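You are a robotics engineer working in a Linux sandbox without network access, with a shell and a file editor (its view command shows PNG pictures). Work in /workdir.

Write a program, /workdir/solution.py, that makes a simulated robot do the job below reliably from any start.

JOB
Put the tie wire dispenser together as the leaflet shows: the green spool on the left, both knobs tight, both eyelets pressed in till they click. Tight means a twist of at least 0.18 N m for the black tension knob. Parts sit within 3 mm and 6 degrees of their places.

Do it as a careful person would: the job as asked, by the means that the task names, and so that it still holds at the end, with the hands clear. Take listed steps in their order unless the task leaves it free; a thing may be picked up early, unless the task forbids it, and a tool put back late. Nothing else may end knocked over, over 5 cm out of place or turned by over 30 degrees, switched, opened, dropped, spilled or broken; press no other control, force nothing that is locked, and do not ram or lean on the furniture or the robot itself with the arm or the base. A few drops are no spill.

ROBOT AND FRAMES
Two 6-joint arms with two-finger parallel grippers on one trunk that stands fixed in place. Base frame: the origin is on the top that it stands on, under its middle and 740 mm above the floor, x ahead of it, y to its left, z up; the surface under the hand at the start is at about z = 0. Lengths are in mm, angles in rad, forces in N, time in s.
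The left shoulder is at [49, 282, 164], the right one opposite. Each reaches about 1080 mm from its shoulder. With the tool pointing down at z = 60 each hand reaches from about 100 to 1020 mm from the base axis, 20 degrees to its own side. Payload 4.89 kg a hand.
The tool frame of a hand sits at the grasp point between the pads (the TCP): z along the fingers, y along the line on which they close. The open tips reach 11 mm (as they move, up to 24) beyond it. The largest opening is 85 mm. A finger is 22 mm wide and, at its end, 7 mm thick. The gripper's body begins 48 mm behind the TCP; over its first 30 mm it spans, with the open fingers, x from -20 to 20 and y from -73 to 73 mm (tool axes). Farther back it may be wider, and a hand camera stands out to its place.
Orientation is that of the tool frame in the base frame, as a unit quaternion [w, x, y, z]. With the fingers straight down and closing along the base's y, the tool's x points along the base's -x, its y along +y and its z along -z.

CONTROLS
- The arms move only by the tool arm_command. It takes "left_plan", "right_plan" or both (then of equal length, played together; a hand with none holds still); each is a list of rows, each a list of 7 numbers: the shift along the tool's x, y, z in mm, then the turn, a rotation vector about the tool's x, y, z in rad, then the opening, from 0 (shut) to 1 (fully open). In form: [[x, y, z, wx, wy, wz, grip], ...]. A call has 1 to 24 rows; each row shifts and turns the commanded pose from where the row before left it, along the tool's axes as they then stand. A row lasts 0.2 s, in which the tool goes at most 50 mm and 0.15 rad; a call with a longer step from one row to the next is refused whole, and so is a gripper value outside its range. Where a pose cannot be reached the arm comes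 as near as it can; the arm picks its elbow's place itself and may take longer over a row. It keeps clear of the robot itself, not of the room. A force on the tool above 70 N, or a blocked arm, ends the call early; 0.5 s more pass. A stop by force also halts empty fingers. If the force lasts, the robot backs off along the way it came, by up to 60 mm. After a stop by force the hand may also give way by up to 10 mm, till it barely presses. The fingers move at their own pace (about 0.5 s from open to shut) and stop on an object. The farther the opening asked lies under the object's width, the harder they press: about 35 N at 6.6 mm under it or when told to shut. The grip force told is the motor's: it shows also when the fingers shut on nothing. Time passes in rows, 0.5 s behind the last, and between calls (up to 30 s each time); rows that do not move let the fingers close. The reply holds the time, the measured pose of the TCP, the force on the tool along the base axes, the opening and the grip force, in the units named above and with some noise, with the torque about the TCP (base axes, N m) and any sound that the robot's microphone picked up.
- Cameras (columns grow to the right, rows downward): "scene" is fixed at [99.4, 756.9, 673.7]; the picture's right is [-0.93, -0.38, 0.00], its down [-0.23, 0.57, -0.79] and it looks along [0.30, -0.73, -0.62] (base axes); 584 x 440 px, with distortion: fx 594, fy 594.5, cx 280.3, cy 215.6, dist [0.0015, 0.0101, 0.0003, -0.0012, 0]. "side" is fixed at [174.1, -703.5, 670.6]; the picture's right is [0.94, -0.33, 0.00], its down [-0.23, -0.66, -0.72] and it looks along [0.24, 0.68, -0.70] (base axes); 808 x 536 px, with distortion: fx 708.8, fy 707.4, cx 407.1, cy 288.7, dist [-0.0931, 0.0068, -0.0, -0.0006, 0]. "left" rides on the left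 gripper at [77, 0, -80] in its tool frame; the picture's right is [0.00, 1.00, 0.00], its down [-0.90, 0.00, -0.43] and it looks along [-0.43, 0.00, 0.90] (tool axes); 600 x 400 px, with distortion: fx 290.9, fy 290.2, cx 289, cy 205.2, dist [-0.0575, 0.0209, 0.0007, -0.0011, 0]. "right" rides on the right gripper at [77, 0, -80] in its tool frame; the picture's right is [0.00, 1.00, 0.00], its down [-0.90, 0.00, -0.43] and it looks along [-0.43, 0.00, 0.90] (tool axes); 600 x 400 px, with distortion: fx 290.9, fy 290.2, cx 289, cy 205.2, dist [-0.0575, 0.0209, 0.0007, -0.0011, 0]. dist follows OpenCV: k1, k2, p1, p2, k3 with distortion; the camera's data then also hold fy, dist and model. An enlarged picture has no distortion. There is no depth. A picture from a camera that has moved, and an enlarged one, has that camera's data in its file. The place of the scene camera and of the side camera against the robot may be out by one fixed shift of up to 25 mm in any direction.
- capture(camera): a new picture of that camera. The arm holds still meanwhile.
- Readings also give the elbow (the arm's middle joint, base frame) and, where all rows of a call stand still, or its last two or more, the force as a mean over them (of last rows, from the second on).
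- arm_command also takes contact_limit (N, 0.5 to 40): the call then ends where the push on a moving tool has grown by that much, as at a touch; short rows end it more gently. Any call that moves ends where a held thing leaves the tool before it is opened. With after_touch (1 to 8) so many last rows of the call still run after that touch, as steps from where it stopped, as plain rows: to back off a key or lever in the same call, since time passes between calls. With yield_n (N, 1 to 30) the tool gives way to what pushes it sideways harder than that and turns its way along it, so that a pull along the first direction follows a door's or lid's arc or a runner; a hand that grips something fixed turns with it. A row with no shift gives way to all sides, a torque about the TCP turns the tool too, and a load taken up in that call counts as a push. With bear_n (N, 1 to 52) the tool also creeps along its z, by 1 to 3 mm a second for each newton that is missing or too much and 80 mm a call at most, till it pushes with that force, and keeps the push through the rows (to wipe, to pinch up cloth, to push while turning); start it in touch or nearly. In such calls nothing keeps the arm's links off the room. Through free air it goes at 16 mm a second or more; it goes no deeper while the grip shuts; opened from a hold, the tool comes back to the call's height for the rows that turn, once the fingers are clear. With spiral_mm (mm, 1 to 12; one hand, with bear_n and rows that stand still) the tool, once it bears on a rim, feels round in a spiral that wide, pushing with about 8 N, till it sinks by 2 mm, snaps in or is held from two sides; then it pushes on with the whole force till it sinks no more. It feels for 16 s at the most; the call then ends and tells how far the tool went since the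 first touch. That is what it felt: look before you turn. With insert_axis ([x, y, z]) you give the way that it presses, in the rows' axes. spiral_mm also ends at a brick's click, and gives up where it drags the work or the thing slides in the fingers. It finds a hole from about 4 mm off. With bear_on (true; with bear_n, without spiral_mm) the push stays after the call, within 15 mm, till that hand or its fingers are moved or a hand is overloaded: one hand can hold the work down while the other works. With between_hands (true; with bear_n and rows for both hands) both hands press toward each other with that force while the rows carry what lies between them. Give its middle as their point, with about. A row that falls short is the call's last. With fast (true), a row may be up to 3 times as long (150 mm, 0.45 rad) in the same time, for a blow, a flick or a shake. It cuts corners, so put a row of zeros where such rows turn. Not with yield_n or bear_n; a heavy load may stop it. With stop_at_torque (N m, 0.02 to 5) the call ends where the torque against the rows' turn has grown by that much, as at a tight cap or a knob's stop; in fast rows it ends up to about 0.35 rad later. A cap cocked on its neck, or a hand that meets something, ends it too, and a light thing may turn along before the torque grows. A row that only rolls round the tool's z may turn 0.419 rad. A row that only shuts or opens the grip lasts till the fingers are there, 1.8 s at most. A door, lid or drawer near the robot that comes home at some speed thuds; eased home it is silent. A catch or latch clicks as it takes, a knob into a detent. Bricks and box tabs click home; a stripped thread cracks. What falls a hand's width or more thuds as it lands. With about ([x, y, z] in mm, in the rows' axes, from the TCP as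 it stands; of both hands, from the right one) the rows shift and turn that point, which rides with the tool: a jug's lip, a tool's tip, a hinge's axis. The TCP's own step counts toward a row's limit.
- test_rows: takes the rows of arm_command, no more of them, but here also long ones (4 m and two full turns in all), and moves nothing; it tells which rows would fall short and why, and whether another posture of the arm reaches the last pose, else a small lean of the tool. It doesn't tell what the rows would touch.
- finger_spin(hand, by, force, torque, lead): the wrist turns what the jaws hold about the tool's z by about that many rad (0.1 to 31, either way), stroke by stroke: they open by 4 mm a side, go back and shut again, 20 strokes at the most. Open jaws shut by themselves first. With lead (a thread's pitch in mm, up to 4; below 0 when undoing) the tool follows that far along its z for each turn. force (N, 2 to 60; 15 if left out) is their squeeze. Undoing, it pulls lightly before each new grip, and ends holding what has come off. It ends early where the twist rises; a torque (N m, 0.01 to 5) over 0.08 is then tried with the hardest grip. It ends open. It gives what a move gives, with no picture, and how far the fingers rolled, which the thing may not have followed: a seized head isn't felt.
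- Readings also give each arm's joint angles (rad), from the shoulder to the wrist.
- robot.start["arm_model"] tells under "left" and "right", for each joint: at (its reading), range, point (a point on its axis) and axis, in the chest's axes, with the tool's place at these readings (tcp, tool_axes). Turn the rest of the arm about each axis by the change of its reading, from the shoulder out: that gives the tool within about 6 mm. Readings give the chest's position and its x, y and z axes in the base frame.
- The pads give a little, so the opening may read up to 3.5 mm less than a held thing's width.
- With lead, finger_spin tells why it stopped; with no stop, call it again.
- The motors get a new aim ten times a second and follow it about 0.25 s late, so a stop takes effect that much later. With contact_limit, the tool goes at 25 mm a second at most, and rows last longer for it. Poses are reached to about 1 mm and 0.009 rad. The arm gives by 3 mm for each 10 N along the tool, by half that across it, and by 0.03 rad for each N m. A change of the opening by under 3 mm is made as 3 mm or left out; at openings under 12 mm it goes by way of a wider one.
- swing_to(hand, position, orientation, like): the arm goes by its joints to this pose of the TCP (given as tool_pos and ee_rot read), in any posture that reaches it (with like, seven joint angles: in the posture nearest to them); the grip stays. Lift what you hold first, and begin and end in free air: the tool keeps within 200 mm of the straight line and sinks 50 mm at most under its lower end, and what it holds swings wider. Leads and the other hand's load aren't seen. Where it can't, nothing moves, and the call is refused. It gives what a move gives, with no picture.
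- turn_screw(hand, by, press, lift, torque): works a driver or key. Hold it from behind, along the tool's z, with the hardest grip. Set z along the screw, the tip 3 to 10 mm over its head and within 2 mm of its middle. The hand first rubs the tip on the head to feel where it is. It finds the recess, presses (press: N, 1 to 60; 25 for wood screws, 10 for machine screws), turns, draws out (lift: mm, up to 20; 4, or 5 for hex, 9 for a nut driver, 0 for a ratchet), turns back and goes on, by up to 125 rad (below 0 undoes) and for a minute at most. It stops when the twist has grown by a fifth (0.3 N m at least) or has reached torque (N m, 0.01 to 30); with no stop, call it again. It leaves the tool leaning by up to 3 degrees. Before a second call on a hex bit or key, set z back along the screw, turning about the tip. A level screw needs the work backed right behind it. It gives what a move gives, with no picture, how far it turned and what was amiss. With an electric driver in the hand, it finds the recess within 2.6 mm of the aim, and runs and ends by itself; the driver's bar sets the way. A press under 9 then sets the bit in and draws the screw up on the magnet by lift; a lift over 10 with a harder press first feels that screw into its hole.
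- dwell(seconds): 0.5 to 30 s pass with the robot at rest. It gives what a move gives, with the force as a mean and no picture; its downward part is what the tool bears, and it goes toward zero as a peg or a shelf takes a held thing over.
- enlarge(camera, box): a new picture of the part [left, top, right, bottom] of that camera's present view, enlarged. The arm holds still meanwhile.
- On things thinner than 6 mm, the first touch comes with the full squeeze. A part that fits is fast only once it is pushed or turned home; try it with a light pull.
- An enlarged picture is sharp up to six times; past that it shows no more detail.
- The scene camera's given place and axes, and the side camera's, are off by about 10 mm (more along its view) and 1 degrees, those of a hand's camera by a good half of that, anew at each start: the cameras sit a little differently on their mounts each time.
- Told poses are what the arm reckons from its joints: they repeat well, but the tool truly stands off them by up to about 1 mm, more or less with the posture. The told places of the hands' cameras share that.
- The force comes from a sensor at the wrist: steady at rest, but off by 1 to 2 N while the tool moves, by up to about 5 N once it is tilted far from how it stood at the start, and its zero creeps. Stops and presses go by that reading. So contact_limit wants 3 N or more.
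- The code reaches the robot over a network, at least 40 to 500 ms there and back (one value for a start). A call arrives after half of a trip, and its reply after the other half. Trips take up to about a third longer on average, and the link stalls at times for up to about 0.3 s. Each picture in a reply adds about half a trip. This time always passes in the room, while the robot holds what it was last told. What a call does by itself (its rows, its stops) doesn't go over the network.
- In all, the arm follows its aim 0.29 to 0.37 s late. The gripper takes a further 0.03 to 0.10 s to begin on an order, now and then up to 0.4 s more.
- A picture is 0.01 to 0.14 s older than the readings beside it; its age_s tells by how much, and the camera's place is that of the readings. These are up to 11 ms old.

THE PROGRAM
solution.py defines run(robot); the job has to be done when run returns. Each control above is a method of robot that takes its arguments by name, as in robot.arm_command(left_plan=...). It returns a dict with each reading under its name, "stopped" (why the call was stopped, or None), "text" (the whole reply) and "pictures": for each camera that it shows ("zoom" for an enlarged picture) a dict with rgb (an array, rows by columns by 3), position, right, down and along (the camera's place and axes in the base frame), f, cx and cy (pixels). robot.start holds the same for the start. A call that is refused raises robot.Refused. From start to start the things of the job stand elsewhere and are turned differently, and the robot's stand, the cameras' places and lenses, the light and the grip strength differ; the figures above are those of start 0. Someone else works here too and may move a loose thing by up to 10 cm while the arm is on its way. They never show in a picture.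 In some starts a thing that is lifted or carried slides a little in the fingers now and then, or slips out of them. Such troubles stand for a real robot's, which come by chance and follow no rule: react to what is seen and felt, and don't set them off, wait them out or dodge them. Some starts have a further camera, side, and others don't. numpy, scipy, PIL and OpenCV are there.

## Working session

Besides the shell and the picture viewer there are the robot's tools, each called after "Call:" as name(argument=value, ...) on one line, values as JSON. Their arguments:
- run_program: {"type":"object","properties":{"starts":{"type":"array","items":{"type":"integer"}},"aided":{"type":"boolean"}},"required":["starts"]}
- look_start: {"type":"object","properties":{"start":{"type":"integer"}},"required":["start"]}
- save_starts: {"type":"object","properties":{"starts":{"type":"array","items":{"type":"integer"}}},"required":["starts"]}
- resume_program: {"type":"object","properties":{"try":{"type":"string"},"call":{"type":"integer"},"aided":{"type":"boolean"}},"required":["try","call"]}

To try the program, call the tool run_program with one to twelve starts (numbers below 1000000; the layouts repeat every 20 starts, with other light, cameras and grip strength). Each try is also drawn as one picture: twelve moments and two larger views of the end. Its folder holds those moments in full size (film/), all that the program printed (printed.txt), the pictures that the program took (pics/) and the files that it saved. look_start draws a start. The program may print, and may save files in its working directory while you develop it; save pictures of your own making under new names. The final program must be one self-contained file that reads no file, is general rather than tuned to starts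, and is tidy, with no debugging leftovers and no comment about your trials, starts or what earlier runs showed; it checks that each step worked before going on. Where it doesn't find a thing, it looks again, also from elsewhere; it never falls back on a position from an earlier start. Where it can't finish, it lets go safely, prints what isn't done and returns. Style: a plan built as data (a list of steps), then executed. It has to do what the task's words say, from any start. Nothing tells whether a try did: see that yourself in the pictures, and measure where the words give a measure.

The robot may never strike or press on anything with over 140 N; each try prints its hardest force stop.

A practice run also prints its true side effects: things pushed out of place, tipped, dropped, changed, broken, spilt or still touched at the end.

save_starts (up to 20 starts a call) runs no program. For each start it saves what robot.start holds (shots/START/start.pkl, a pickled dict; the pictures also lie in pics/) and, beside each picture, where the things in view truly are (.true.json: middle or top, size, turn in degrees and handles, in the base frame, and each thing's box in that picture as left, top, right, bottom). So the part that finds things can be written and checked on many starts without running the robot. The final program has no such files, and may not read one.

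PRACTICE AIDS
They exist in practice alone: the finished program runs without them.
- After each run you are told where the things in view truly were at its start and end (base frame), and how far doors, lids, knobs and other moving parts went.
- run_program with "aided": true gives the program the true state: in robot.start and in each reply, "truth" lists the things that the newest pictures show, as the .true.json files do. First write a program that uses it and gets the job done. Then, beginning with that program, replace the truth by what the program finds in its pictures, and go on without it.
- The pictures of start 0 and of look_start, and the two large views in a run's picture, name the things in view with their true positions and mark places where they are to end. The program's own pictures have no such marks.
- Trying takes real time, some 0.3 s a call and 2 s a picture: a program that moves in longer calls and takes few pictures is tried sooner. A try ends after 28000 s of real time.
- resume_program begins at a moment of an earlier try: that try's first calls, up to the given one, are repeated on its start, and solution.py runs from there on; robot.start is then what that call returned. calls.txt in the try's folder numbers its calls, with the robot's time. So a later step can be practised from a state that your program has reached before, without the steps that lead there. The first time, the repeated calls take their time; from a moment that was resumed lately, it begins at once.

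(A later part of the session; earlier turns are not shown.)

```bash
cd /workdir; cat src/60_job.py src/70_plan.py
```

```text
# ---------------------------------------------------------------------------
# Handling the parts
# ---------------------------------------------------------------------------
THREAD_PITCH = 1.25
WOUND_BACK, STROKE = -2.8, 5.6      # the wrist's roll before a stroke, and the length of one
FREE_RUN = 27.0                     # rad that a started knob turns before it may begin to bear
TIGHT, ENOUGH = 0.26, 0.22          # N m: the twist aimed at, and the least that counts


@dataclass(frozen=True, eq=False)
class Seat:
    """A part's place in the foot's frame; how high over it the part comes free, and how far it may be dropped."""
    kind: Kind
    pose: Pose
    entry: float
    drop: float = 0.0
    on: "Seat" = None       # the part that takes it, if not the foot


class Fitter(Bench):
    """Fetches the parts and fits them."""

    def __init__(self, robot):
        super().__init__(robot)
        self.last_hand = self.hands[1]

    # ----- where a part may go

    def seat_goal(self, seat):
        poses = [pose for pose in same_placements(part_at(seat.kind, self.foot.pose @ seat.pose)) if pose.z[2] > 0]
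        return Goal(poses, seat.entry, seat.drop, roll=WOUND_BACK if seat.kind is KNOB else None)

    def free_spots(self, side, without=None):
        """Points on the bare board, the roomiest and handiest for that side first."""
        spots = self.board.pose.world([(x, y, 0) for x in range(-100, 101, 20) for y in range(-380, 381, 20)])
        room = np.min([thing.distance(spots + 25 * UP) for thing in self.things(self.hands[0], without)
                       if thing not in (self.board, self.table)], axis=0)
        bumps = Thing(Shape(boxes=BOARD.boxes[1:].reshape(-1, 6)), self.board.pose).distance(spots)
        cost = 0.003 * norm(spots[:, :2] - [370, side * 220]) - np.minimum(room, 95) / 30 - np.minimum(bumps, 45) / 12
        cost += 10 * (norm(np.abs(spots[:, :2]) - np.abs(SHOULDER[:2])) < 290)
        return spots[np.argsort(cost)]

    def staging_goals(self, part):
        """Goals on the board for a round part to be gripped anew: standing, and lying."""
        kind, spot = part.kind, self.free_spots(np.sign(part.pose.p[1]), part)[0]
        standing = [Pose(spot + UP * kind.stand, rot(UP * yaw)) for yaw in YAWS]
        lying = [Pose(spot + UP * kind.width / 2, rot(UP * yaw) @ rot(Y_AXIS * lean))
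                 for yaw in YAWS for lean in (np.pi / 2, -np.pi / 2)]
        return Goal(standing, 0, 1.5), Goal(lying, 0, 1.5)

    def as_held(self, hand):
        """A goal on the board for the held part, tilted as it is now."""
        part, spot = hand.bodies()[2], self.free_spots(hand.arm.side)[0]
        middle = spot + UP * (part.pose.p[2] - part.points[:, 2].min())
        return Goal([Pose(middle, rot(UP * yaw) @ part.pose.R) for yaw in YAWS], 0, 12)

    def plan_fetch(self, part, seat, goal, usual):
        """The best way to take the part toward its goal, if need be by way of another grip."""
        standing, lying = self.staging_goals(part)

        def goals_for(grip):
            tilt = abs(grip.tilt)
            if part.kind is BRIDGE:
                return [(goal, 2 * tilt)] if grip.face == "top" else [(OTHER_HAND, 3 if grip.face == "side" else 6)]
            goals = [(ELSEWHERE, 12)]
            if tilt <= (MAX_LEAN if seat.drop > 2 else 0):
                goals.append((goal, 0.4 * (tilt > 0) + 1.5 * tilt ** 2))
            if tilt < MAX_LEAN:
                goals.append((standing, 3 + 2 * tilt ** 2 + 4 * (tilt == 0)))
            elif part.pose.z[2] < -0.3:
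                goals.append((lying, 8 + 2 * (tilt - np.pi / 2) ** 2))
            return goals

        spaces = {hand: (self.space(hand, part, alone=True), 0 if hand is usual else 1.5) for hand in self.hands}
        pick = plan_pick(spaces, part, goals_for)
        if pick is None:
            self.loose.append(self.loose.pop(self.loose.index(part)))
            raise Mishap(f"there is no room to grip the {part.kind.name}")
        return pick

    # ----- fetching

    def fetch(self, seat):
        """Gets a part for the seat into a hand, held so that it can be fitted; gives that hand."""
        goal = self.seat_goal(seat)
        for _ in range(4):
            if not any(part.kind is seat.kind for part in self.loose):
                self.search([seat.kind])
            part = next((part for part in self.loose if part.kind is seat.kind), None)
            if part is None:
                raise Mishap(f"no {seat.kind.name} is to be seen")
            usual = self.hands[int(part.pose.p[1] < 0)]
            part = self.inspect(usual, part)
            pick = replanning(self.pick_up, part, seat, goal, usual)
            hand = pick.hand
            if pick.goal is goal:
                return hand
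            if pick.goal is OTHER_HAND:
                return self.pass_bridge(hand)
            self.set_down(hand, self.as_held(hand) if pick.goal is ELSEWHERE else pick.goal)
        raise Mishap(f"the {seat.kind.name} can't be had in a fit grip")

    def pick_up(self, part, seat, goal, usual):
        pick = self.plan_fetch(part, seat, goal, usual)
        hand = self.last_hand = pick.hand
        self.park(self.other(hand))
        self.grasp(hand, pick.part, pick.grip, pick.opening, part)
        self.loose.remove(part)
        hand.rise(40, 10)
        return pick

    def grasp(self, hand, part, grip, opening, known_as=None):
        """Comes near, takes a last look, and closes the fingers on the part."""
        kind, tool = part.kind, grip.tool(part.pose)
        self.travel(hand, tool.shifted(-tool.z * APPROACH), opening, [tool])
        view = self.look(hand, part.pose.p, 2.2 * kind.shape.radius + 20, known_as)
        stiffness = (0, 0, 30 if known_as else 0, FIXED, FIXED, 0) if kind is BRIDGE else (0, 0, 30) + (FIXED,) * 3
        seen = refit(part, view, 6, stiffness, np.eye(3) if known_as else part.pose.R)
        if view.match(seen) < 0.45:
            raise Mishap(f"the {kind.name} has been moved")
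        tool = grip.tool(seen.pose)
        hand.move(tool.shifted(-tool.z * (14 + kind.height)))
        short = hand.touch(tool)
        if short > 2.5 or not hand.take(kind, grip):
            hand.open_to(opening)
            hand.move(tool.shifted(-tool.z * APPROACH))
            raise Mishap(f"the fingers missed the {kind.name}")

    def set_down(self, hand, goal):
        """Puts the held part down at the goal on the board, and notes it there."""
        placing = replanning(self.hover, hand, goal)
        with suppress(Mishap):
            self.measure_load(hand)
        hand.touch(hand.grip.tool(placing.pose).shifted(-UP * 8), 5)
        self.loose.insert(0, hand.bodies()[2])
        self.let_go(hand, 40)

    def let_go(self, hand, rise):
        hand.open_to(hand.width + 12)
        hand.rise(rise)

    def pass_bridge(self, giver):
        """Passes the bridge from hand to hand till one has it from the top; gives that hand."""
        while giver.grip.face != "top":
            taker, taking = self.other(giver), passing_grip(giver.grip)
            meeting = taking and plan_passing(self.space(giver, alone=True), self.space(taker, alone=True),
                                              giver.grip, taking)
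            if not meeting:
                raise Mishap("the hands can't meet over the bridge")
            self.travel(giver, giver.grip.tool(meeting.pose))
            self.measure_load(giver)
            self.grasp(taker, giver.bodies()[2], taking, taking.width + 18)
            giver.open_to(giver.width + 12)
            giver.move(giver.aim.shifted(-giver.aim.z * (APPROACH + 20)))
            self.park(giver)
            giver = self.last_hand = taker
        return giver

    # ----- bringing a part to its seat

    def measure_load(self, hand):
        """Sees how the part sits in the fingers; gives the angle by which that differs from what was thought."""
        held = hand.bodies()[2]
        view = self.look(hand, held.pose.p, 2.2 * held.shape.radius + 14)
        seen = fit_held(held, view)
        if seen is None:
            raise Mishap(f"the {hand.kind.name} can't be made out in the fingers")
        before, hand.grip = hand.grip, replace(hand.grip, held=view.tool.inverse() @ seen.pose)
        return before.held.gap(hand.grip.held)[1]

    def hover(self, hand, goal):
        """Carries the held part over the goal, a little to the side so as not to hide it; gives the placing."""
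        space = self.space(hand)
        placing = plan_placing(space, hand.grip, goal)
        if placing is None:
            raise Mishap(f"there is no room to put the {hand.kind.name} down so held")
        tool = hand.grip.tool(placing.pose)
        aside = unit(np.cross(tool.R[:, 1], UP))
        aside *= -np.sign(aside @ tool.R[:, 0]) * (hand.kind.width / 2 + 10)
        shares = (1, 0) if goal.entry and hand.kind is not BRIDGE else (0,)
        poses = [tool.shifted(aside * share + UP * (goal.entry + rise)) for rise in (16, 30, 45) for share in shares]
        self.travel(hand, max(poses, key=lambda pose: min(space.slack(pose, hand.width, hand.load), 6)))
        return placing

    def carry(self, hand, goal):
        """Carries the held part over the goal and measures it there, till it sits as planned for; gives the placing."""
        for _ in range(3):
            placing = replanning(self.hover, hand, goal)
            if self.measure_load(hand) < 0.12:
                break
        return placing

    def measure_dispenser(self, hand, seat):
        """The foot's frame, as the thing that takes this seat's part shows it from where the hand is."""
        point = hand.foot.pose.world(seat.pose.p)
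        offset = seat.on.pose if seat.on else Pose()
        view = self.look(hand, (point + hand.foot.pose.world(offset.p)) / 2, 170, screens=hand.bodies()[2:])
        expected = Thing(seat.on.kind.shape if seat.on else FOOT, hand.foot.pose @ offset)
        view.screens = [s for s in view.screens if s.shape is not expected.shape]
        seen = refit(expected, view, 6, (0, 0, 10, FIXED, FIXED, 0))
        if view.match(seen) < 0.35:
            raise Mishap("the dispenser can't be made out")
        if not seat.on:
            hand.foot = seen
        return seen.pose @ offset.inverse()

    def put_in(self, seat, depth, force):
        """Fetches the part and lowers it till it is at least that deep past its entry; gives the hand, still shut."""
        hand = self.fetch(seat)
        goal = self.seat_goal(seat)
        for attempt in range(3):
            placing = self.carry(hand, goal)
            frame = self.measure_dispenser(hand, seat)
            tool = hand.grip.tool(frame @ self.foot.pose.inverse() @ placing.pose)
            above = tool.shifted(UP * (seat.entry + 4))
            hand.move(above.shifted(UP * max(hand.pose.p[2] - above.p[2], 0)))
            hand.move(above)
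            hand.touch(tool.shifted(UP * (placing.drop or -2)), force)
            if attempt and hand.pose.p[2] - tool.p[2] > seat.entry - depth:
                hand.command([hand.row()] * 2, bear_n=9, spiral_mm=3, insert_axis=list(map(float, -UP @ tool.R)))
            if hand.pose.p[2] - tool.p[2] <= seat.entry - depth:
                return hand, tool
            hand.move(above.shifted(UP * 10), 8)
        raise Mishap(f"the {seat.kind.name} doesn't go in")

    def confirm(self, hand, seat, lowest=-2.5, highest=2.5):
        """Lets go, and makes sure by a look that the part sits on its seat, or within that range over it."""
        self.let_go(hand, seat.entry + 45)
        expected = part_at(seat.kind, hand.foot.pose @ seat.pose.shifted(UP * (lowest + highest) / 2))
        view = self.look(hand, expected.pose.p, 2.2 * seat.kind.shape.radius + 30)
        seen = refit(expected, view, 6, (2, 2, 0, FIXED, FIXED, 0))
        offset = hand.foot.pose.local(seen.pose.p) - seat.pose.p
        if view.match(seen) < 0.45 or norm(offset[:2]) > 2.8 or not lowest < offset[2] < highest:
            self.loose.insert(0, expected.moved(expected.pose.shifted(UP * seat.entry / 3)))
            raise Mishap(f"the {seat.kind.name} doesn't sit right")
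        self.filled.append(seat)

    def stand_over(self, seat, roll, opening, rise):
        """Brings a hand upright over a filled seat; gives it, and the tool's pose with the TCP at the seat."""
        hand = self.last_hand
        self.park(self.other(hand))
        tool = Pose(hand.foot.pose.world(seat.pose.p), downward())
        tool = tool @ Pose(R=rot(UP * (roll - hand.arm.joints(tool)[5])))
        self.travel(hand, tool.shifted(UP * rise), opening)
        return hand, Pose(self.measure_dispenser(hand, seat).world(seat.pose.p), tool.R)

    # ----- the actions of the plan

    def slide_on(self, seat):
        """Slides a ring or a spool down its spindle."""
        hand, _ = self.put_in(seat, seat.entry - seat.drop - 3, 8)
        self.confirm(hand, seat)

    def set_in(self, seat):
        """Sets the bridge into its sockets, or an eyelet into its hole."""
        hand, _ = self.put_in(seat, seat.entry - 3, 6)
        self.confirm(hand, seat, -2.5, 3.5)

    def start_thread(self, seat):
        """Sets a knob on its stud and turns it till a light pull shows that the thread has taken."""
        hand, tool = self.put_in(seat, -2.5, 5)
        stud = Pose((tool @ hand.grip.held).p)
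        for _ in range(2):
            about_stud = stud.inverse() @ hand.aim
            hand.follow([stud @ Pose(R=rot(-UP * turn)) @ about_stud for turn in np.arange(1, 20) * ROW_TURN], bear_n=5)
        hand.command([hand.row(-UP @ hand.pose.R * 2)] * 2 + [hand.row()] * 3)
        if hand.reading("ft_force")[2] > -3.5:
            raise Mishap("the knob's thread hasn't taken")
        hand.open_to(hand.width + 12)
        self.confirm(hand, seat, -2.5, seat.entry + 2.5)

    def tighten(self, seat):
        """Turns a started knob, stroke by stroke, till the twist at the wrist shows it tight."""
        loose, firm = KNOB.width + 12, KNOB.width - 5
        hand, tool = self.stand_over(seat, WOUND_BACK, loose, 75)
        tool = tool.shifted(UP * (tip(KNOB.width) - 2.5))
        hand.move(tool.shifted(UP * 22))
        if hand.touch(tool) > 3:
            raise Mishap("the fingers don't pass the knob")
        turned, bearing = 0.0, False
        while turned < 3 * FREE_RUN:
            rate = 0.04 if bearing else 0.13 if turned > FREE_RUN else 0.4
            hand.command([hand.row()] * 2)
            idle, start = hand.reading("ft_torque")[2], hand.roll
            hand.opening = 0 if bearing else firm
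            stroke = [hand.row(UP * rate * THREAD_PITCH / (2 * np.pi), UP * rate)] * min(int(STROKE / rate), MAX_ROWS - 1)
            stopped = hand.command([hand.row()] + stroke, stop_at_torque=TIGHT if bearing else 0.11)
            twist = hand.reading("ft_torque")[2] - idle
            if abs(hand.width - KNOB.width) > 3:
                raise Mishap("the fingers don't find the knob")
            if bearing and stopped and twist >= ENOUGH:
                return self.let_go(hand, 45)
            turned, bearing = turned + hand.roll - start, stopped or twist > 0.11
            hand.opening = loose
            count = int((hand.roll - WOUND_BACK) / ROW_ROLL) + 1
            hand.command([hand.row(), hand.row(hand.aim.local(tool.p))]
                         + [hand.row(turn=UP * (WOUND_BACK - hand.roll) / count)] * count)
        raise Mishap("the knob doesn't get tight")

    def press_home(self, seat):
        """Presses an eyelet with the shut fingertips till it clicks."""
        hand, tool = self.stand_over(seat, self.last_hand.roll, EYELET.width + 12, 70)
        hand.open_to(0)
        tool = tool.shifted(UP * (EYELET.height / 2 + tip(0)))
        for force in (24, 32, 40):
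            hand.move(tool.shifted(UP * 6))
            if hand.touch(tool.shifted(-UP * 3), 4) > 7.5:
                raise Mishap("the eyelet stands too high to be pressed")
            hand.sounds.clear()
            hand.command([hand.row()] * 8, bear_n=force)
            hand.move(tool.shifted(UP * 10), 5)
            if any("snap" in sound or "click" in sound for sound in hand.sounds):
                return hand.move(tool.shifted(UP * 50))
        raise Mishap("the eyelet doesn't click")

    def clear_hands(self, _=None):
        for hand in (self.last_hand, self.other(self.last_hand)):
            self.park(hand)

    # ----- after a mishap

    def recover(self):
        """Draws both hands back, and lays down on the board what they still hold."""
        for hand in self.hands:
            if not hand.holds():
                hand.open_to(hand.width + 10 if hand.width > 3 else 0)
            if hand.pose.p[2] < 200:
                hand.rise(200 - hand.pose.p[2], 15)
        for hand in self.hands:
            if hand.grip:
                self.park(self.other(hand))
                self.set_down(hand, self.as_held(hand))


# ---------------------------------------------------------------------------
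# The plan
# ---------------------------------------------------------------------------
SIDES = (("left", 1), ("right", -1))
ATTEMPTS = 8


@dataclass(frozen=True)
class Step:
    name: str
    action: object
    seat: Seat = None


def on_spindle(kind, side, height, drop):
    return Seat(kind, Pose([SPINDLE_X, side * SPINDLE_Y, height]), SPINDLE_TOP + kind.stand - height, drop)


def build_plan():
    """The leaflet's steps, in its order."""
    bridge = Seat(BRIDGE, Pose([SOCKET_X, 0, 70]), 15)
    plan = [Step("look the bench over", Fitter.survey)]
    plan += [Step(f"{name} brake pad", Fitter.slide_on, on_spindle(PAD, side, 20.5, 39)) for name, side in SIDES]
    plan += [Step("green spool on the left", Fitter.slide_on, on_spindle(GREEN_SPOOL, 1, 50, 6)),
             Step("bare spool on the right", Fitter.slide_on, on_spindle(BARE_SPOOL, -1, 50, 6))]
    plan += [Step(f"{name} thrust collar", Fitter.slide_on, on_spindle(COLLAR, side, 81, 6)) for name, side in SIDES]
    for name, side in SIDES:
        knob = on_spindle(KNOB, side, 97.5, 0)
        plan += [Step(f"{name} knob started", Fitter.start_thread, knob), Step(f"{name} knob tight", Fitter.tighten, knob)]
    plan += [Step("guide bridge", Fitter.set_in, bridge)]
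    for name, side in SIDES:
        eyelet = Seat(EYELET, Pose([SOCKET_X, side * EYELET_HOLE_Y, 79]), 7, 1, bridge)
        plan += [Step(f"{name} eyelet set in", Fitter.set_in, eyelet),
                 Step(f"{name} eyelet clicked home", Fitter.press_home, eyelet)]
    return plan + [Step("hands clear", Fitter.clear_hands)]


def carry_out(fitter, step, troubles):
    """Does a step, taking it up afresh after each mishap; tells whether it got done."""
    for attempt in range(ATTEMPTS):
        try:
            if attempt:
                fitter.recover()
            step.action(fitter, *[step.seat] if step.seat else [])
            return True
        except troubles as trouble:
            print(f"{step.name}: {trouble}")
    return False


def run(robot):
    fitter, plan, troubles = Fitter(robot), build_plan(), (Mishap, robot.Refused)
    for index, step in enumerate(plan):
        if not carry_out(fitter, step, troubles):
            for ending in (Step("let go", Fitter.recover), plan[-1]):
                carry_out(fitter, ending, troubles)
            print("Not done:", ", ".join(step.name for step in plan[index:-1]))
            return
    print("The dispenser is put together.")
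```

```bash
cd /workdir; cat src/40_arm.py src/45_planning.py
```

```text
# ---------------------------------------------------------------------------
# The arms, and keeping them clear of things
# ---------------------------------------------------------------------------
SHOULDER = np.array([60.0, -420.0, 164.0])      # on the right arm's base axis
UPPER_ARM, FOREARM, WRIST_SIDE, WRIST_AHEAD, TOOL_LENGTH = 425.0, 392.0, 134.0, 100.0, 242.0
JOINT_LOW, JOINT_HIGH = np.array([(-1.7, 2.4), (-1.4, 1.7), (0.4, 2.775), (-1.0, 4.5), (0.4, 2.74), (-2.95, 2.95)]).T
# From the base to the flange: each link's radius and the number of balls that stand for it.
LINKS = ((85, 3), (75, 4), (55, 8), (62, 3), (45, 8), (48, 3), (48, 3), (46, 3))
BALL_LINK = np.repeat(np.arange(len(LINKS)), [count for _, count in LINKS])
BALL_SHARE = np.concatenate([np.linspace(0, 1, count) for _, count in LINKS])[:, None]
BALL_RADIUS = np.array(LINKS)[BALL_LINK, 0]
JOINT_CAP = 14.0                                # by how much a joint's housing stands out of its ball
FINGER_MARGIN, HAND_MARGIN, LINK_MARGIN, TRAVEL_SLACK = 1.2, 5.0, 10.0, 15.0
ROW_SHIFT, ROW_TURN, ROW_ROLL = 45.0, 0.135, 0.41


class Arm:
    """An arm's kinematics, elbow up. The last joint counts as a roll about the tool's z."""

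    def __init__(self, side):
        self.side, self.mirror = side, np.array([1.0, -side, 1.0])

    def mirrored(self, pose):
        return Pose(pose.p * self.mirror, pose.R * self.mirror * self.mirror[:, None])

    def joints(self, pose, leeway=0.0):
        """The joint angles that give the pose; None if it is out of reach."""
        pose = self.mirrored(pose)
        wrist = pose.p - TOOL_LENGTH * pose.z - SHOULDER
        radius = np.hypot(wrist[0], wrist[1])
        if radius < WRIST_SIDE + 20 - 100 * min(leeway, 0.1):
            return None
        swing = np.arctan2(wrist[1], wrist[0]) - np.arcsin(WRIST_SIDE / radius)
        out = np.array([np.cos(swing), np.sin(swing), 0])
        bend = np.arccos(np.clip(pose.z[1] * out[0] - pose.z[0] * out[1], -1, 1))
        lean = np.arctan2(-pose.z @ out, -pose.z[2])
        ahead = np.cos(lean) * out - np.sin(lean) * UP
        a, b = (wrist - WRIST_AHEAD * ahead) @ out, wrist[2] - WRIST_AHEAD * ahead[2]
        elbow = np.arccos(np.clip((a * a + b * b - UPPER_ARM ** 2 - FOREARM ** 2) / (2 * UPPER_ARM * FOREARM), -1, 1))
        lift = np.arctan2(a, b) - np.arctan2(FOREARM * np.sin(elbow), UPPER_ARM + FOREARM * np.cos(elbow))
        roll = np.arctan2(ahead @ pose.R[:, 1], -ahead @ pose.R[:, 0])
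        q = np.array([swing, lift, elbow, lift + elbow - lean, bend, -self.side * roll])
        return q if np.all((q > JOINT_LOW - leeway) & (q < JOINT_HIGH + leeway)) else None

    def chain(self, q):
        """The tool's pose at these joint angles, and the middles of the balls that stand for the links."""
        out, aside = np.array([(np.cos(q[0]), np.sin(q[0]), 0), (-np.sin(q[0]), np.cos(q[0]), 0)])
        upper, fore, raised = (np.sin(a) * out + np.cos(a) * UP for a in (q[1], q[1] + q[2], q[1] + q[2] - q[3]))
        ahead = np.cross(aside, raised)
        z = np.cos(q[4]) * aside - np.sin(q[4]) * raised
        axes = np.column_stack([-ahead, np.cross(ahead, z), z]) @ rot(UP * -self.side * q[5])
        nodes = SHOULDER + np.cumsum([-120 * UP, 120 * UP, 138 * aside, UPPER_ARM * upper, -131 * aside,
                                      FOREARM * fore, 127 * aside, WRIST_AHEAD * ahead, 100 * z], axis=0)
        balls = nodes[BALL_LINK] * (1 - BALL_SHARE) + nodes[BALL_LINK + 1] * BALL_SHARE
        return self.mirrored(Pose(nodes[-2] + TOOL_LENGTH * z, axes)), balls * self.mirror


def hand_at(pose, opening, load=None):
    """Fingers, hand and what they hold, as things."""
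    bodies = [Thing(fingers(round(opening)), pose), Thing(HAND, pose)]
    return bodies + ([load.moved(pose @ load.pose)] if load else [])


def straight(start, goal, step=ROW_SHIFT, turn=ROW_TURN):
    """Poses on the straight way to the goal, a row apart."""
    distance, bend = start.gap(goal)
    count = int(max(distance / step, bend / turn)) + 1
    return [start.toward(goal, (i + 1) / count) for i in range(count)]


class Space:
    """What an arm has to keep clear of: things, itself, the balls of the other arm, and poses that are barred."""

    def __init__(self, arm, things, other_balls, barred=()):
        self.arm, self.things, self.other_balls, self.barred = arm, things, other_balls, barred

    def slack(self, pose, opening, load=None, leeway=0.0):
        """How much room the arm has beyond its margins, up to TRAVEL_SLACK."""
        q = self.arm.joints(pose, leeway)
        if q is None or any(np.all(np.less(pose.gap(barred), (15, 0.15))) for barred in self.barred):
            return -np.inf
        balls = self.arm.chain(q)[1]
        moving, wrist, trunk = BALL_LINK >= 2, BALL_LINK >= 6, BALL_LINK <= 2
        between = norm(balls[:, None] - np.vstack([balls, self.other_balls])) - BALL_RADIUS[:, None]
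        between -= np.tile(BALL_RADIUS, 2)
        gaps = [between[moving, len(balls):].min(), between[wrist, :trunk.sum()].min()]
        gaps += [(thing.distance(balls[moving], 100) - BALL_RADIUS[moving]).min() - JOINT_CAP for thing in self.things]
        near = np.concatenate([BALL_LINK <= 4, BALL_LINK >= 0])
        centres, radii = np.vstack([balls, self.other_balls])[near], np.tile(BALL_RADIUS, 2)[near]
        bodies = hand_at(pose, opening, load)
        gaps += [(body.distance(centres, 110) - radii).min() for body in bodies]
        return min(TRAVEL_SLACK, min(gaps) - LINK_MARGIN,
                   *(body.gap(thing, TRAVEL_SLACK + margin + 1) - margin
                     for body, margin in zip(bodies, (FINGER_MARGIN, HAND_MARGIN, 0)) for thing in self.things))

    def swing(self, start, goal):
        """Poses, a row apart, by which the joints turn evenly from start to goal; None if either is out of reach."""
        first, last = self.arm.joints(start, 0.1), self.arm.joints(goal, 0.1)
        if first is None or last is None:
            return None
        shares = np.linspace(0, 1, 13)
        poses = [self.arm.chain(first + (last - first) * share)[0] for share in shares]
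        rows = np.cumsum([0] + [np.max(np.divide(a.gap(b), (0.9 * ROW_SHIFT, 0.95 * ROW_TURN))) + 1e-6
                                for a, b in zip(poses, poses[1:])])
        return [self.arm.chain(first + (last - first) * share)[0]
                for share in np.interp(np.linspace(0, rows[-1], int(rows[-1]) + 2), rows, shares)]

    def routes(self, start, goal, opening, load):
        """Clear ways to the goal, the lowest first: up, across and down."""
        def slack(pose):
            return self.slack(pose, opening, load, 0.1)

        @lru_cache(None)
        def climb(pose, level):
            """Poses from this one to the level, straight up or else slanting away from the arm's base."""
            rise, least = level - pose.p[2], min(slack(pose), 0) - 1
            if rise <= 0:
                return [pose]
            outward = unit((pose.p - SHOULDER * self.arm.mirror) * [1, 1, 0])
            legs = (straight(pose, pose.shifted(rise * (UP + slant * outward)), 30) for slant in (0, 0.5, 1.2))
            return next(([pose] + leg for leg in legs if all(slack(p) > least for p in leg)), None)

        levels = [level for level in range(60, 480, 35) if level > min(start.p[2], goal.p[2]) + 15]
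        tightest = max(min(0, slack(start), slack(goal)) - 2, -15)
        for wanted, level in itertools.product((TRAVEL_SLACK, 5, tightest), [0] + levels):
            up, down = climb(start, level), climb(goal, level)
            across = up and down and self.swing(up[-1], down[-1])
            if across and all(slack(pose) >= wanted for pose in down[-1:] + across):
                yield up[1:] + across[1:] + down[-2::-1]


# ---------------------------------------------------------------------------
# Choosing grips and poses
# ---------------------------------------------------------------------------
MAX_LEAN = np.radians(62)       # of the tool from straight down
APPROACH = 60.0                 # from where the hand takes its last look to where it grips
YAWS = np.arange(24) * np.pi / 12
NEXT_FACE = {"bottom": "side", "side": "top"}


@dataclass(frozen=True, eq=False)
class Grip:
    """A way to hold a part: from which face, tilted by how much about the closing line, and the part in the tool."""
    face: str
    tilt: float
    width: float
    held: Pose
    cost: float

    def tool(self, part_pose):
        return part_pose @ self.held.inverse()


@dataclass(eq=False)
class Goal:
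    """Poses, any of which will do for a part; how high over them it comes free, and how far it may be dropped."""
    poses: list
    entry: float
    drop: float
    roll: float = None      # of the wrist, if one is wished


OTHER_HAND, ELSEWHERE = Goal([], 0, 0), Goal([], 0, 0)


@dataclass(eq=False)
class Placing:
    """A pose chosen from a goal, and how high over it the part is let go."""
    pose: Pose
    drop: float
    cost: float


@dataclass(eq=False)
class Pick:
    """How a hand takes a part, and where it brings it."""
    hand: object
    part: Thing
    grip: Grip
    opening: float
    goal: Goal
    cost: float


def grips_across(face, frame, width, height, tilt, sideways, depths, cost=0.0):
    """Grips, the best first, on a body whose height runs along the frame's z and whose width along its y."""
    axes = downward(0, tilt).T
    touching = np.linspace(-height / 2, height / 2, 41)[:, None] * axes[:, 2]
    errors = np.array([(0.7, 0, 0), (-0.7, 0, 0), (0, 0, 0.7)])[:, None]
    grips = []
    for x, depth in itertools.product(sideways, depths):
        points = touching + [x, 0, -depth] + errors
        on_pad = (np.abs(points[..., 0]) < PAD_HALF) & (points[..., 2] < 0) & (points[..., 2] > -PAD_LENGTH)
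        cover = on_pad.mean(1).min() * height
        if cover > max(3.8, 0.3 * height):
            thinness = max(0, 1 - cover / min(0.8 * height, 26)) + 0.4 * max(0, 1 - (depth + cover / 2) / 6)
            grips.append(Grip(face, tilt, width, Pose([x, 0, tip(width) - depth], axes) @ frame.inverse(),
                              cost + 3 * thinness + 0.02 * abs(x) + 0.005 * depth))
    return sorted(grips, key=lambda grip: grip.cost)


@lru_cache(None)
def grip_families(kind):
    """All grips on a kind of part, grouped by how the part is turned in the tool."""
    if kind is BRIDGE:
        faces = [("top", 0, 22, 8), ("side", 1, 8, 22), ("side", -1, 8, 22), ("bottom", 2, 22, 8)]
        families = [grips_across(face, Pose([0, station, 0], rot(Y_AXIS * quarters * np.pi / 2) @ rot(UP * np.pi / 2)),
                                 width, height, tilt, [0], (8, 6, 4, 2.5, 1, -1), (station / 40) ** 2)
                    for face, quarters, width, height in faces for station in (0, -25, 25, -45, 45)
                    for tilt in np.radians([0, -20, 20, -40, 40])]
    else:
        flush = kind.height / 2 - 1.5
        families = [grips_across("top", Pose(), kind.width, kind.height, np.radians(degrees),
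                                 (0, -4, 4, -6.5, 6.5, -8.5, 8.5) if degrees else [0],
                                 (12, 7, 2, -4, -9) if kind.shape is SPOOL else
                                 flush + np.array([0, -1, -2, -3] + [1.5, 3, 5] * (degrees != 0)))
                    for degrees in range(-165, 181, 15) if abs(degrees) <= 90 or not kind.reversible]
    return [family for family in families if family]


def same_placements(part):
    """The poses that the part's symmetry makes one and the same."""
    if part.kind is BRIDGE:
        return [part.pose @ Pose(R=rot(UP * yaw)) for yaw in (0, np.pi)]
    axis = part.pose.z
    axes = rot(UP * np.arctan2(axis[1], axis[0])) @ rot(Y_AXIS * angle(axis, UP))
    flips = (0, np.pi) if part.kind.reversible else (0,)
    return [Pose(part.pose.p, axes @ rot(Y_AXIS * flip) @ rot(UP * yaw)) for flip in flips for yaw in YAWS]


def awkwardness(arm, tool, roll=0.0):
    """A cost for how the arm stands at this pose; infinite where it can't."""
    lean = np.arccos(np.clip(-tool.z[2], -1, 1))
    q = arm.joints(tool) if lean < MAX_LEAN else None
    if q is None:
        return np.inf
    return 1.5 * lean ** 2 + 0.08 * (q[5] - roll) ** 2 + 8 * max(0, q[2] - 2.65) + 3 * max(0, abs(q[0]) - 1.1)


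def cheapest(options, work_out):
    """The cheapest result of work_out over (least cost, *arguments) options, trying as few as it can."""
    best = None
    for least, *arguments in sorted(options, key=lambda option: option[0]):
        if least > (best.cost - 0.05 if best else 1e3):
            break
        result = work_out(least, *arguments)
        if result and (best is None or result.cost < best.cost):
            best = result
    return best


def plan_placing(space, grip, goal):
    """The best way to bring a part, so held, straight down to the goal; None if there is none."""
    def slack(pose, rise):
        tool = grip.tool(pose).shifted(UP * rise)
        return min(space.slack(tool, opening) for opening in (grip.width, grip.width + 14))

    def work_out(cost, pose):
        if any(slack(pose, rise) < 0 for rise in np.linspace(goal.drop, goal.entry + 30, 4)):
            return None
        return Placing(pose, goal.drop, cost + 0.15 * max(0, 6 - slack(pose, goal.drop + 6)))

    weight = 1 if goal.roll is None else 5
    best = cheapest([(weight * awkwardness(space.arm, grip.tool(pose), goal.roll or 0), pose) for pose in goal.poses],
                    work_out)
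    while best and best.drop > 0 and slack(best.pose, max(best.drop - 3, 0)) >= 0:
        best.drop = max(best.drop - 3, 0)
    return best


def fingertip_gaps(space, tools, openings, spread):
    """For each pose of the tool, the least gap of its fingertips if they come down that far off to any side."""
    tips = np.vstack([shape.points[shape.points[:, 2] > tip(opening) - 7]
                      for opening in openings for shape in [fingers(round(opening))]])
    points = np.array([tool.world(tips) for tool in tools])[:, None]
    points = points + spread * np.array([X_AXIS, -X_AXIS, Y_AXIS, -Y_AXIS])[:, None]
    return np.min([thing.distance(points, 5).min((1, 2)) for thing in space.things
                   if thing.distance(tools[0].p[None], 90)[0] < 90] + [np.full(len(tools), 5)], axis=0)


def clear_grip(space, part, family):
    """The best grip of a family for which there is room, with the opening to come in with and the cost."""
    tools = [grip.tool(part.pose) for grip in family]
    options = []
    for play, spread, cost in ((18, 5, 0), (14, 1.5, 0.8), (8, 0.5, 2)):
        opening = family[0].width + play
        gaps = fingertip_gaps(space, tools, (family[0].width, opening), spread)
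        options += [(grip.cost + cost, grip, tool, opening)
                    for grip, tool, gap in zip(family, tools, gaps) if gap >= FINGER_MARGIN][:2]
    for cost, grip, tool, opening in sorted(options, key=lambda option: option[0]):
        if (min(body.gap(part, 3) for body in hand_at(tool, opening)) > 2.5 and space.slack(tool, grip.width) >= 0
                and all(space.slack(tool.shifted(-tool.z * back), opening) >= 0 for back in (0, 20, 40, APPROACH))
                and space.slack(tool.shifted(UP * 40), grip.width) >= 0):
            return grip, opening, cost
    return None


def plan_pick(spaces, part, goals_for):
    """The best way for one of the hands to take the part; None if there is none.

    spaces gives each hand's space and cost; goals_for(grip) where a grip could bring the part, and at what cost.
    """
    @lru_cache(None)
    def can_reach(hand, grip, goal):
        if goal is OTHER_HAND:
            return passing_grip(grip)
        return goal is ELSEWHERE or plan_placing(spaces[hand][0], grip, goal)

    def work_out(least, hand, family, pose, goal):
        found = clear_grip(spaces[hand][0], part.moved(pose), family)
        if found is None or not can_reach(hand, found[0], goal):
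            return None
        grip, opening, cost = found
        return Pick(hand, part.moved(pose), grip, opening, goal, least - family[0].cost + cost)

    options = []
    for family, pose in itertools.product(grip_families(part.kind), same_placements(part)):
        for hand, (space, hand_cost) in spaces.items():
            least = hand_cost + family[0].cost + awkwardness(space.arm, family[0].tool(pose))
            options += [(least + cost, hand, family, pose, goal) for goal, cost in goals_for(family[0])]
    return cheapest(options, work_out)


def passing_grip(giving):
    """The grip in which the other hand can take the bridge over, with the bridge in that hand; None if none."""
    giver = hand_at(giving.held.inverse(), giving.width + 12)
    options = []
    for family in grip_families(BRIDGE):
        if family[0].tilt == 0 and family[0].face == NEXT_FACE.get(giving.face):
            for yaw in (0, np.pi):
                grip = replace(family[0], held=family[0].held @ Pose(R=rot(UP * yaw)))
                tool = grip.held.inverse()
                if all(a.gap(b, 8) > 6 for back in (0, 30) for opening in (grip.width, grip.width + 18)
                       for a in hand_at(tool.shifted(-tool.z * back), opening) for b in giver):
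                    options.append(grip)
    return min(options, key=lambda grip: grip.cost, default=None)


def plan_passing(giver_space, taker_space, giving, taking):
    """A pose in the air at which both hands can hold the bridge; None if there is none."""
    level = turn_onto(unit(giving.held.inverse().z + taking.held.inverse().z), -UP)
    poses = [Pose([x, y, 250], rot(UP * yaw) @ level) for x in (300, 370) for y in (-150, 0, 150) for yaw in YAWS]

    def work_out(cost, pose):
        given, taken = giving.tool(pose), taking.tool(pose)
        load = part_at(BRIDGE, giving.held)
        giver_balls = giver_space.arm.chain(giver_space.arm.joints(given))[1]
        shared = Space(taker_space.arm, taker_space.things, giver_balls)
        if all(giver_space.slack(given.shifted(-given.z * back), 40, load) >= TRAVEL_SLACK
               and shared.slack(taken.shifted(-taken.z * back), 40) >= 5 for back in (0, APPROACH + 20)):
            return Placing(pose, 0, cost)
        return None

    return cheapest([(awkwardness(giver_space.arm, giving.tool(pose)) + awkwardness(taker_space.arm, taking.tool(pose)),
                      pose) for pose in poses], work_out)


def aimed(point, distance, axes):
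    """The pose of the tool, with these axes, whose camera looks at the point from that distance."""
    return Pose(point - axes @ (CAMERA.p + CAMERA.z * distance), axes)


def plan_look(space, present, target, distance, earlier):
    """A nearby pose from which the camera sees the target, and from another side than in the earlier views."""
    def work_out(cost, tool):
        eye = tool.world(CAMERA.p)
        if space.slack(tool, MAX_OPENING) < TRAVEL_SLACK:
            return None
        hidden = np.any([thing.hides(target.points, eye, -2) for thing in space.things], axis=0).mean()
        return Placing(tool, 0, cost + 8 * hidden)

    point, now = target.pose.p, space.arm.joints(present, 0.1)
    options = []
    for yaw, pitch, farther in itertools.product(YAWS[::2], (-0.25, 0, 0.25, CAMERA_PITCH, 0.7), (0, 90)):
        tool = aimed(point, distance + farther, downward(yaw, pitch))
        q = space.arm.joints(tool)
        parallax = min([angle(tool.R @ CAMERA.z, point - view.camera.p) for view in earlier] + [0.58])
        if q is not None and parallax > 0.2:
            options.append((np.abs(q - (q if now is None else now)).sum() + awkwardness(space.arm, tool)
                            + farther / 30 + 25 * (0.58 - parallax), tool))
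    best = cheapest(options, work_out)
    return best and best.pose
```

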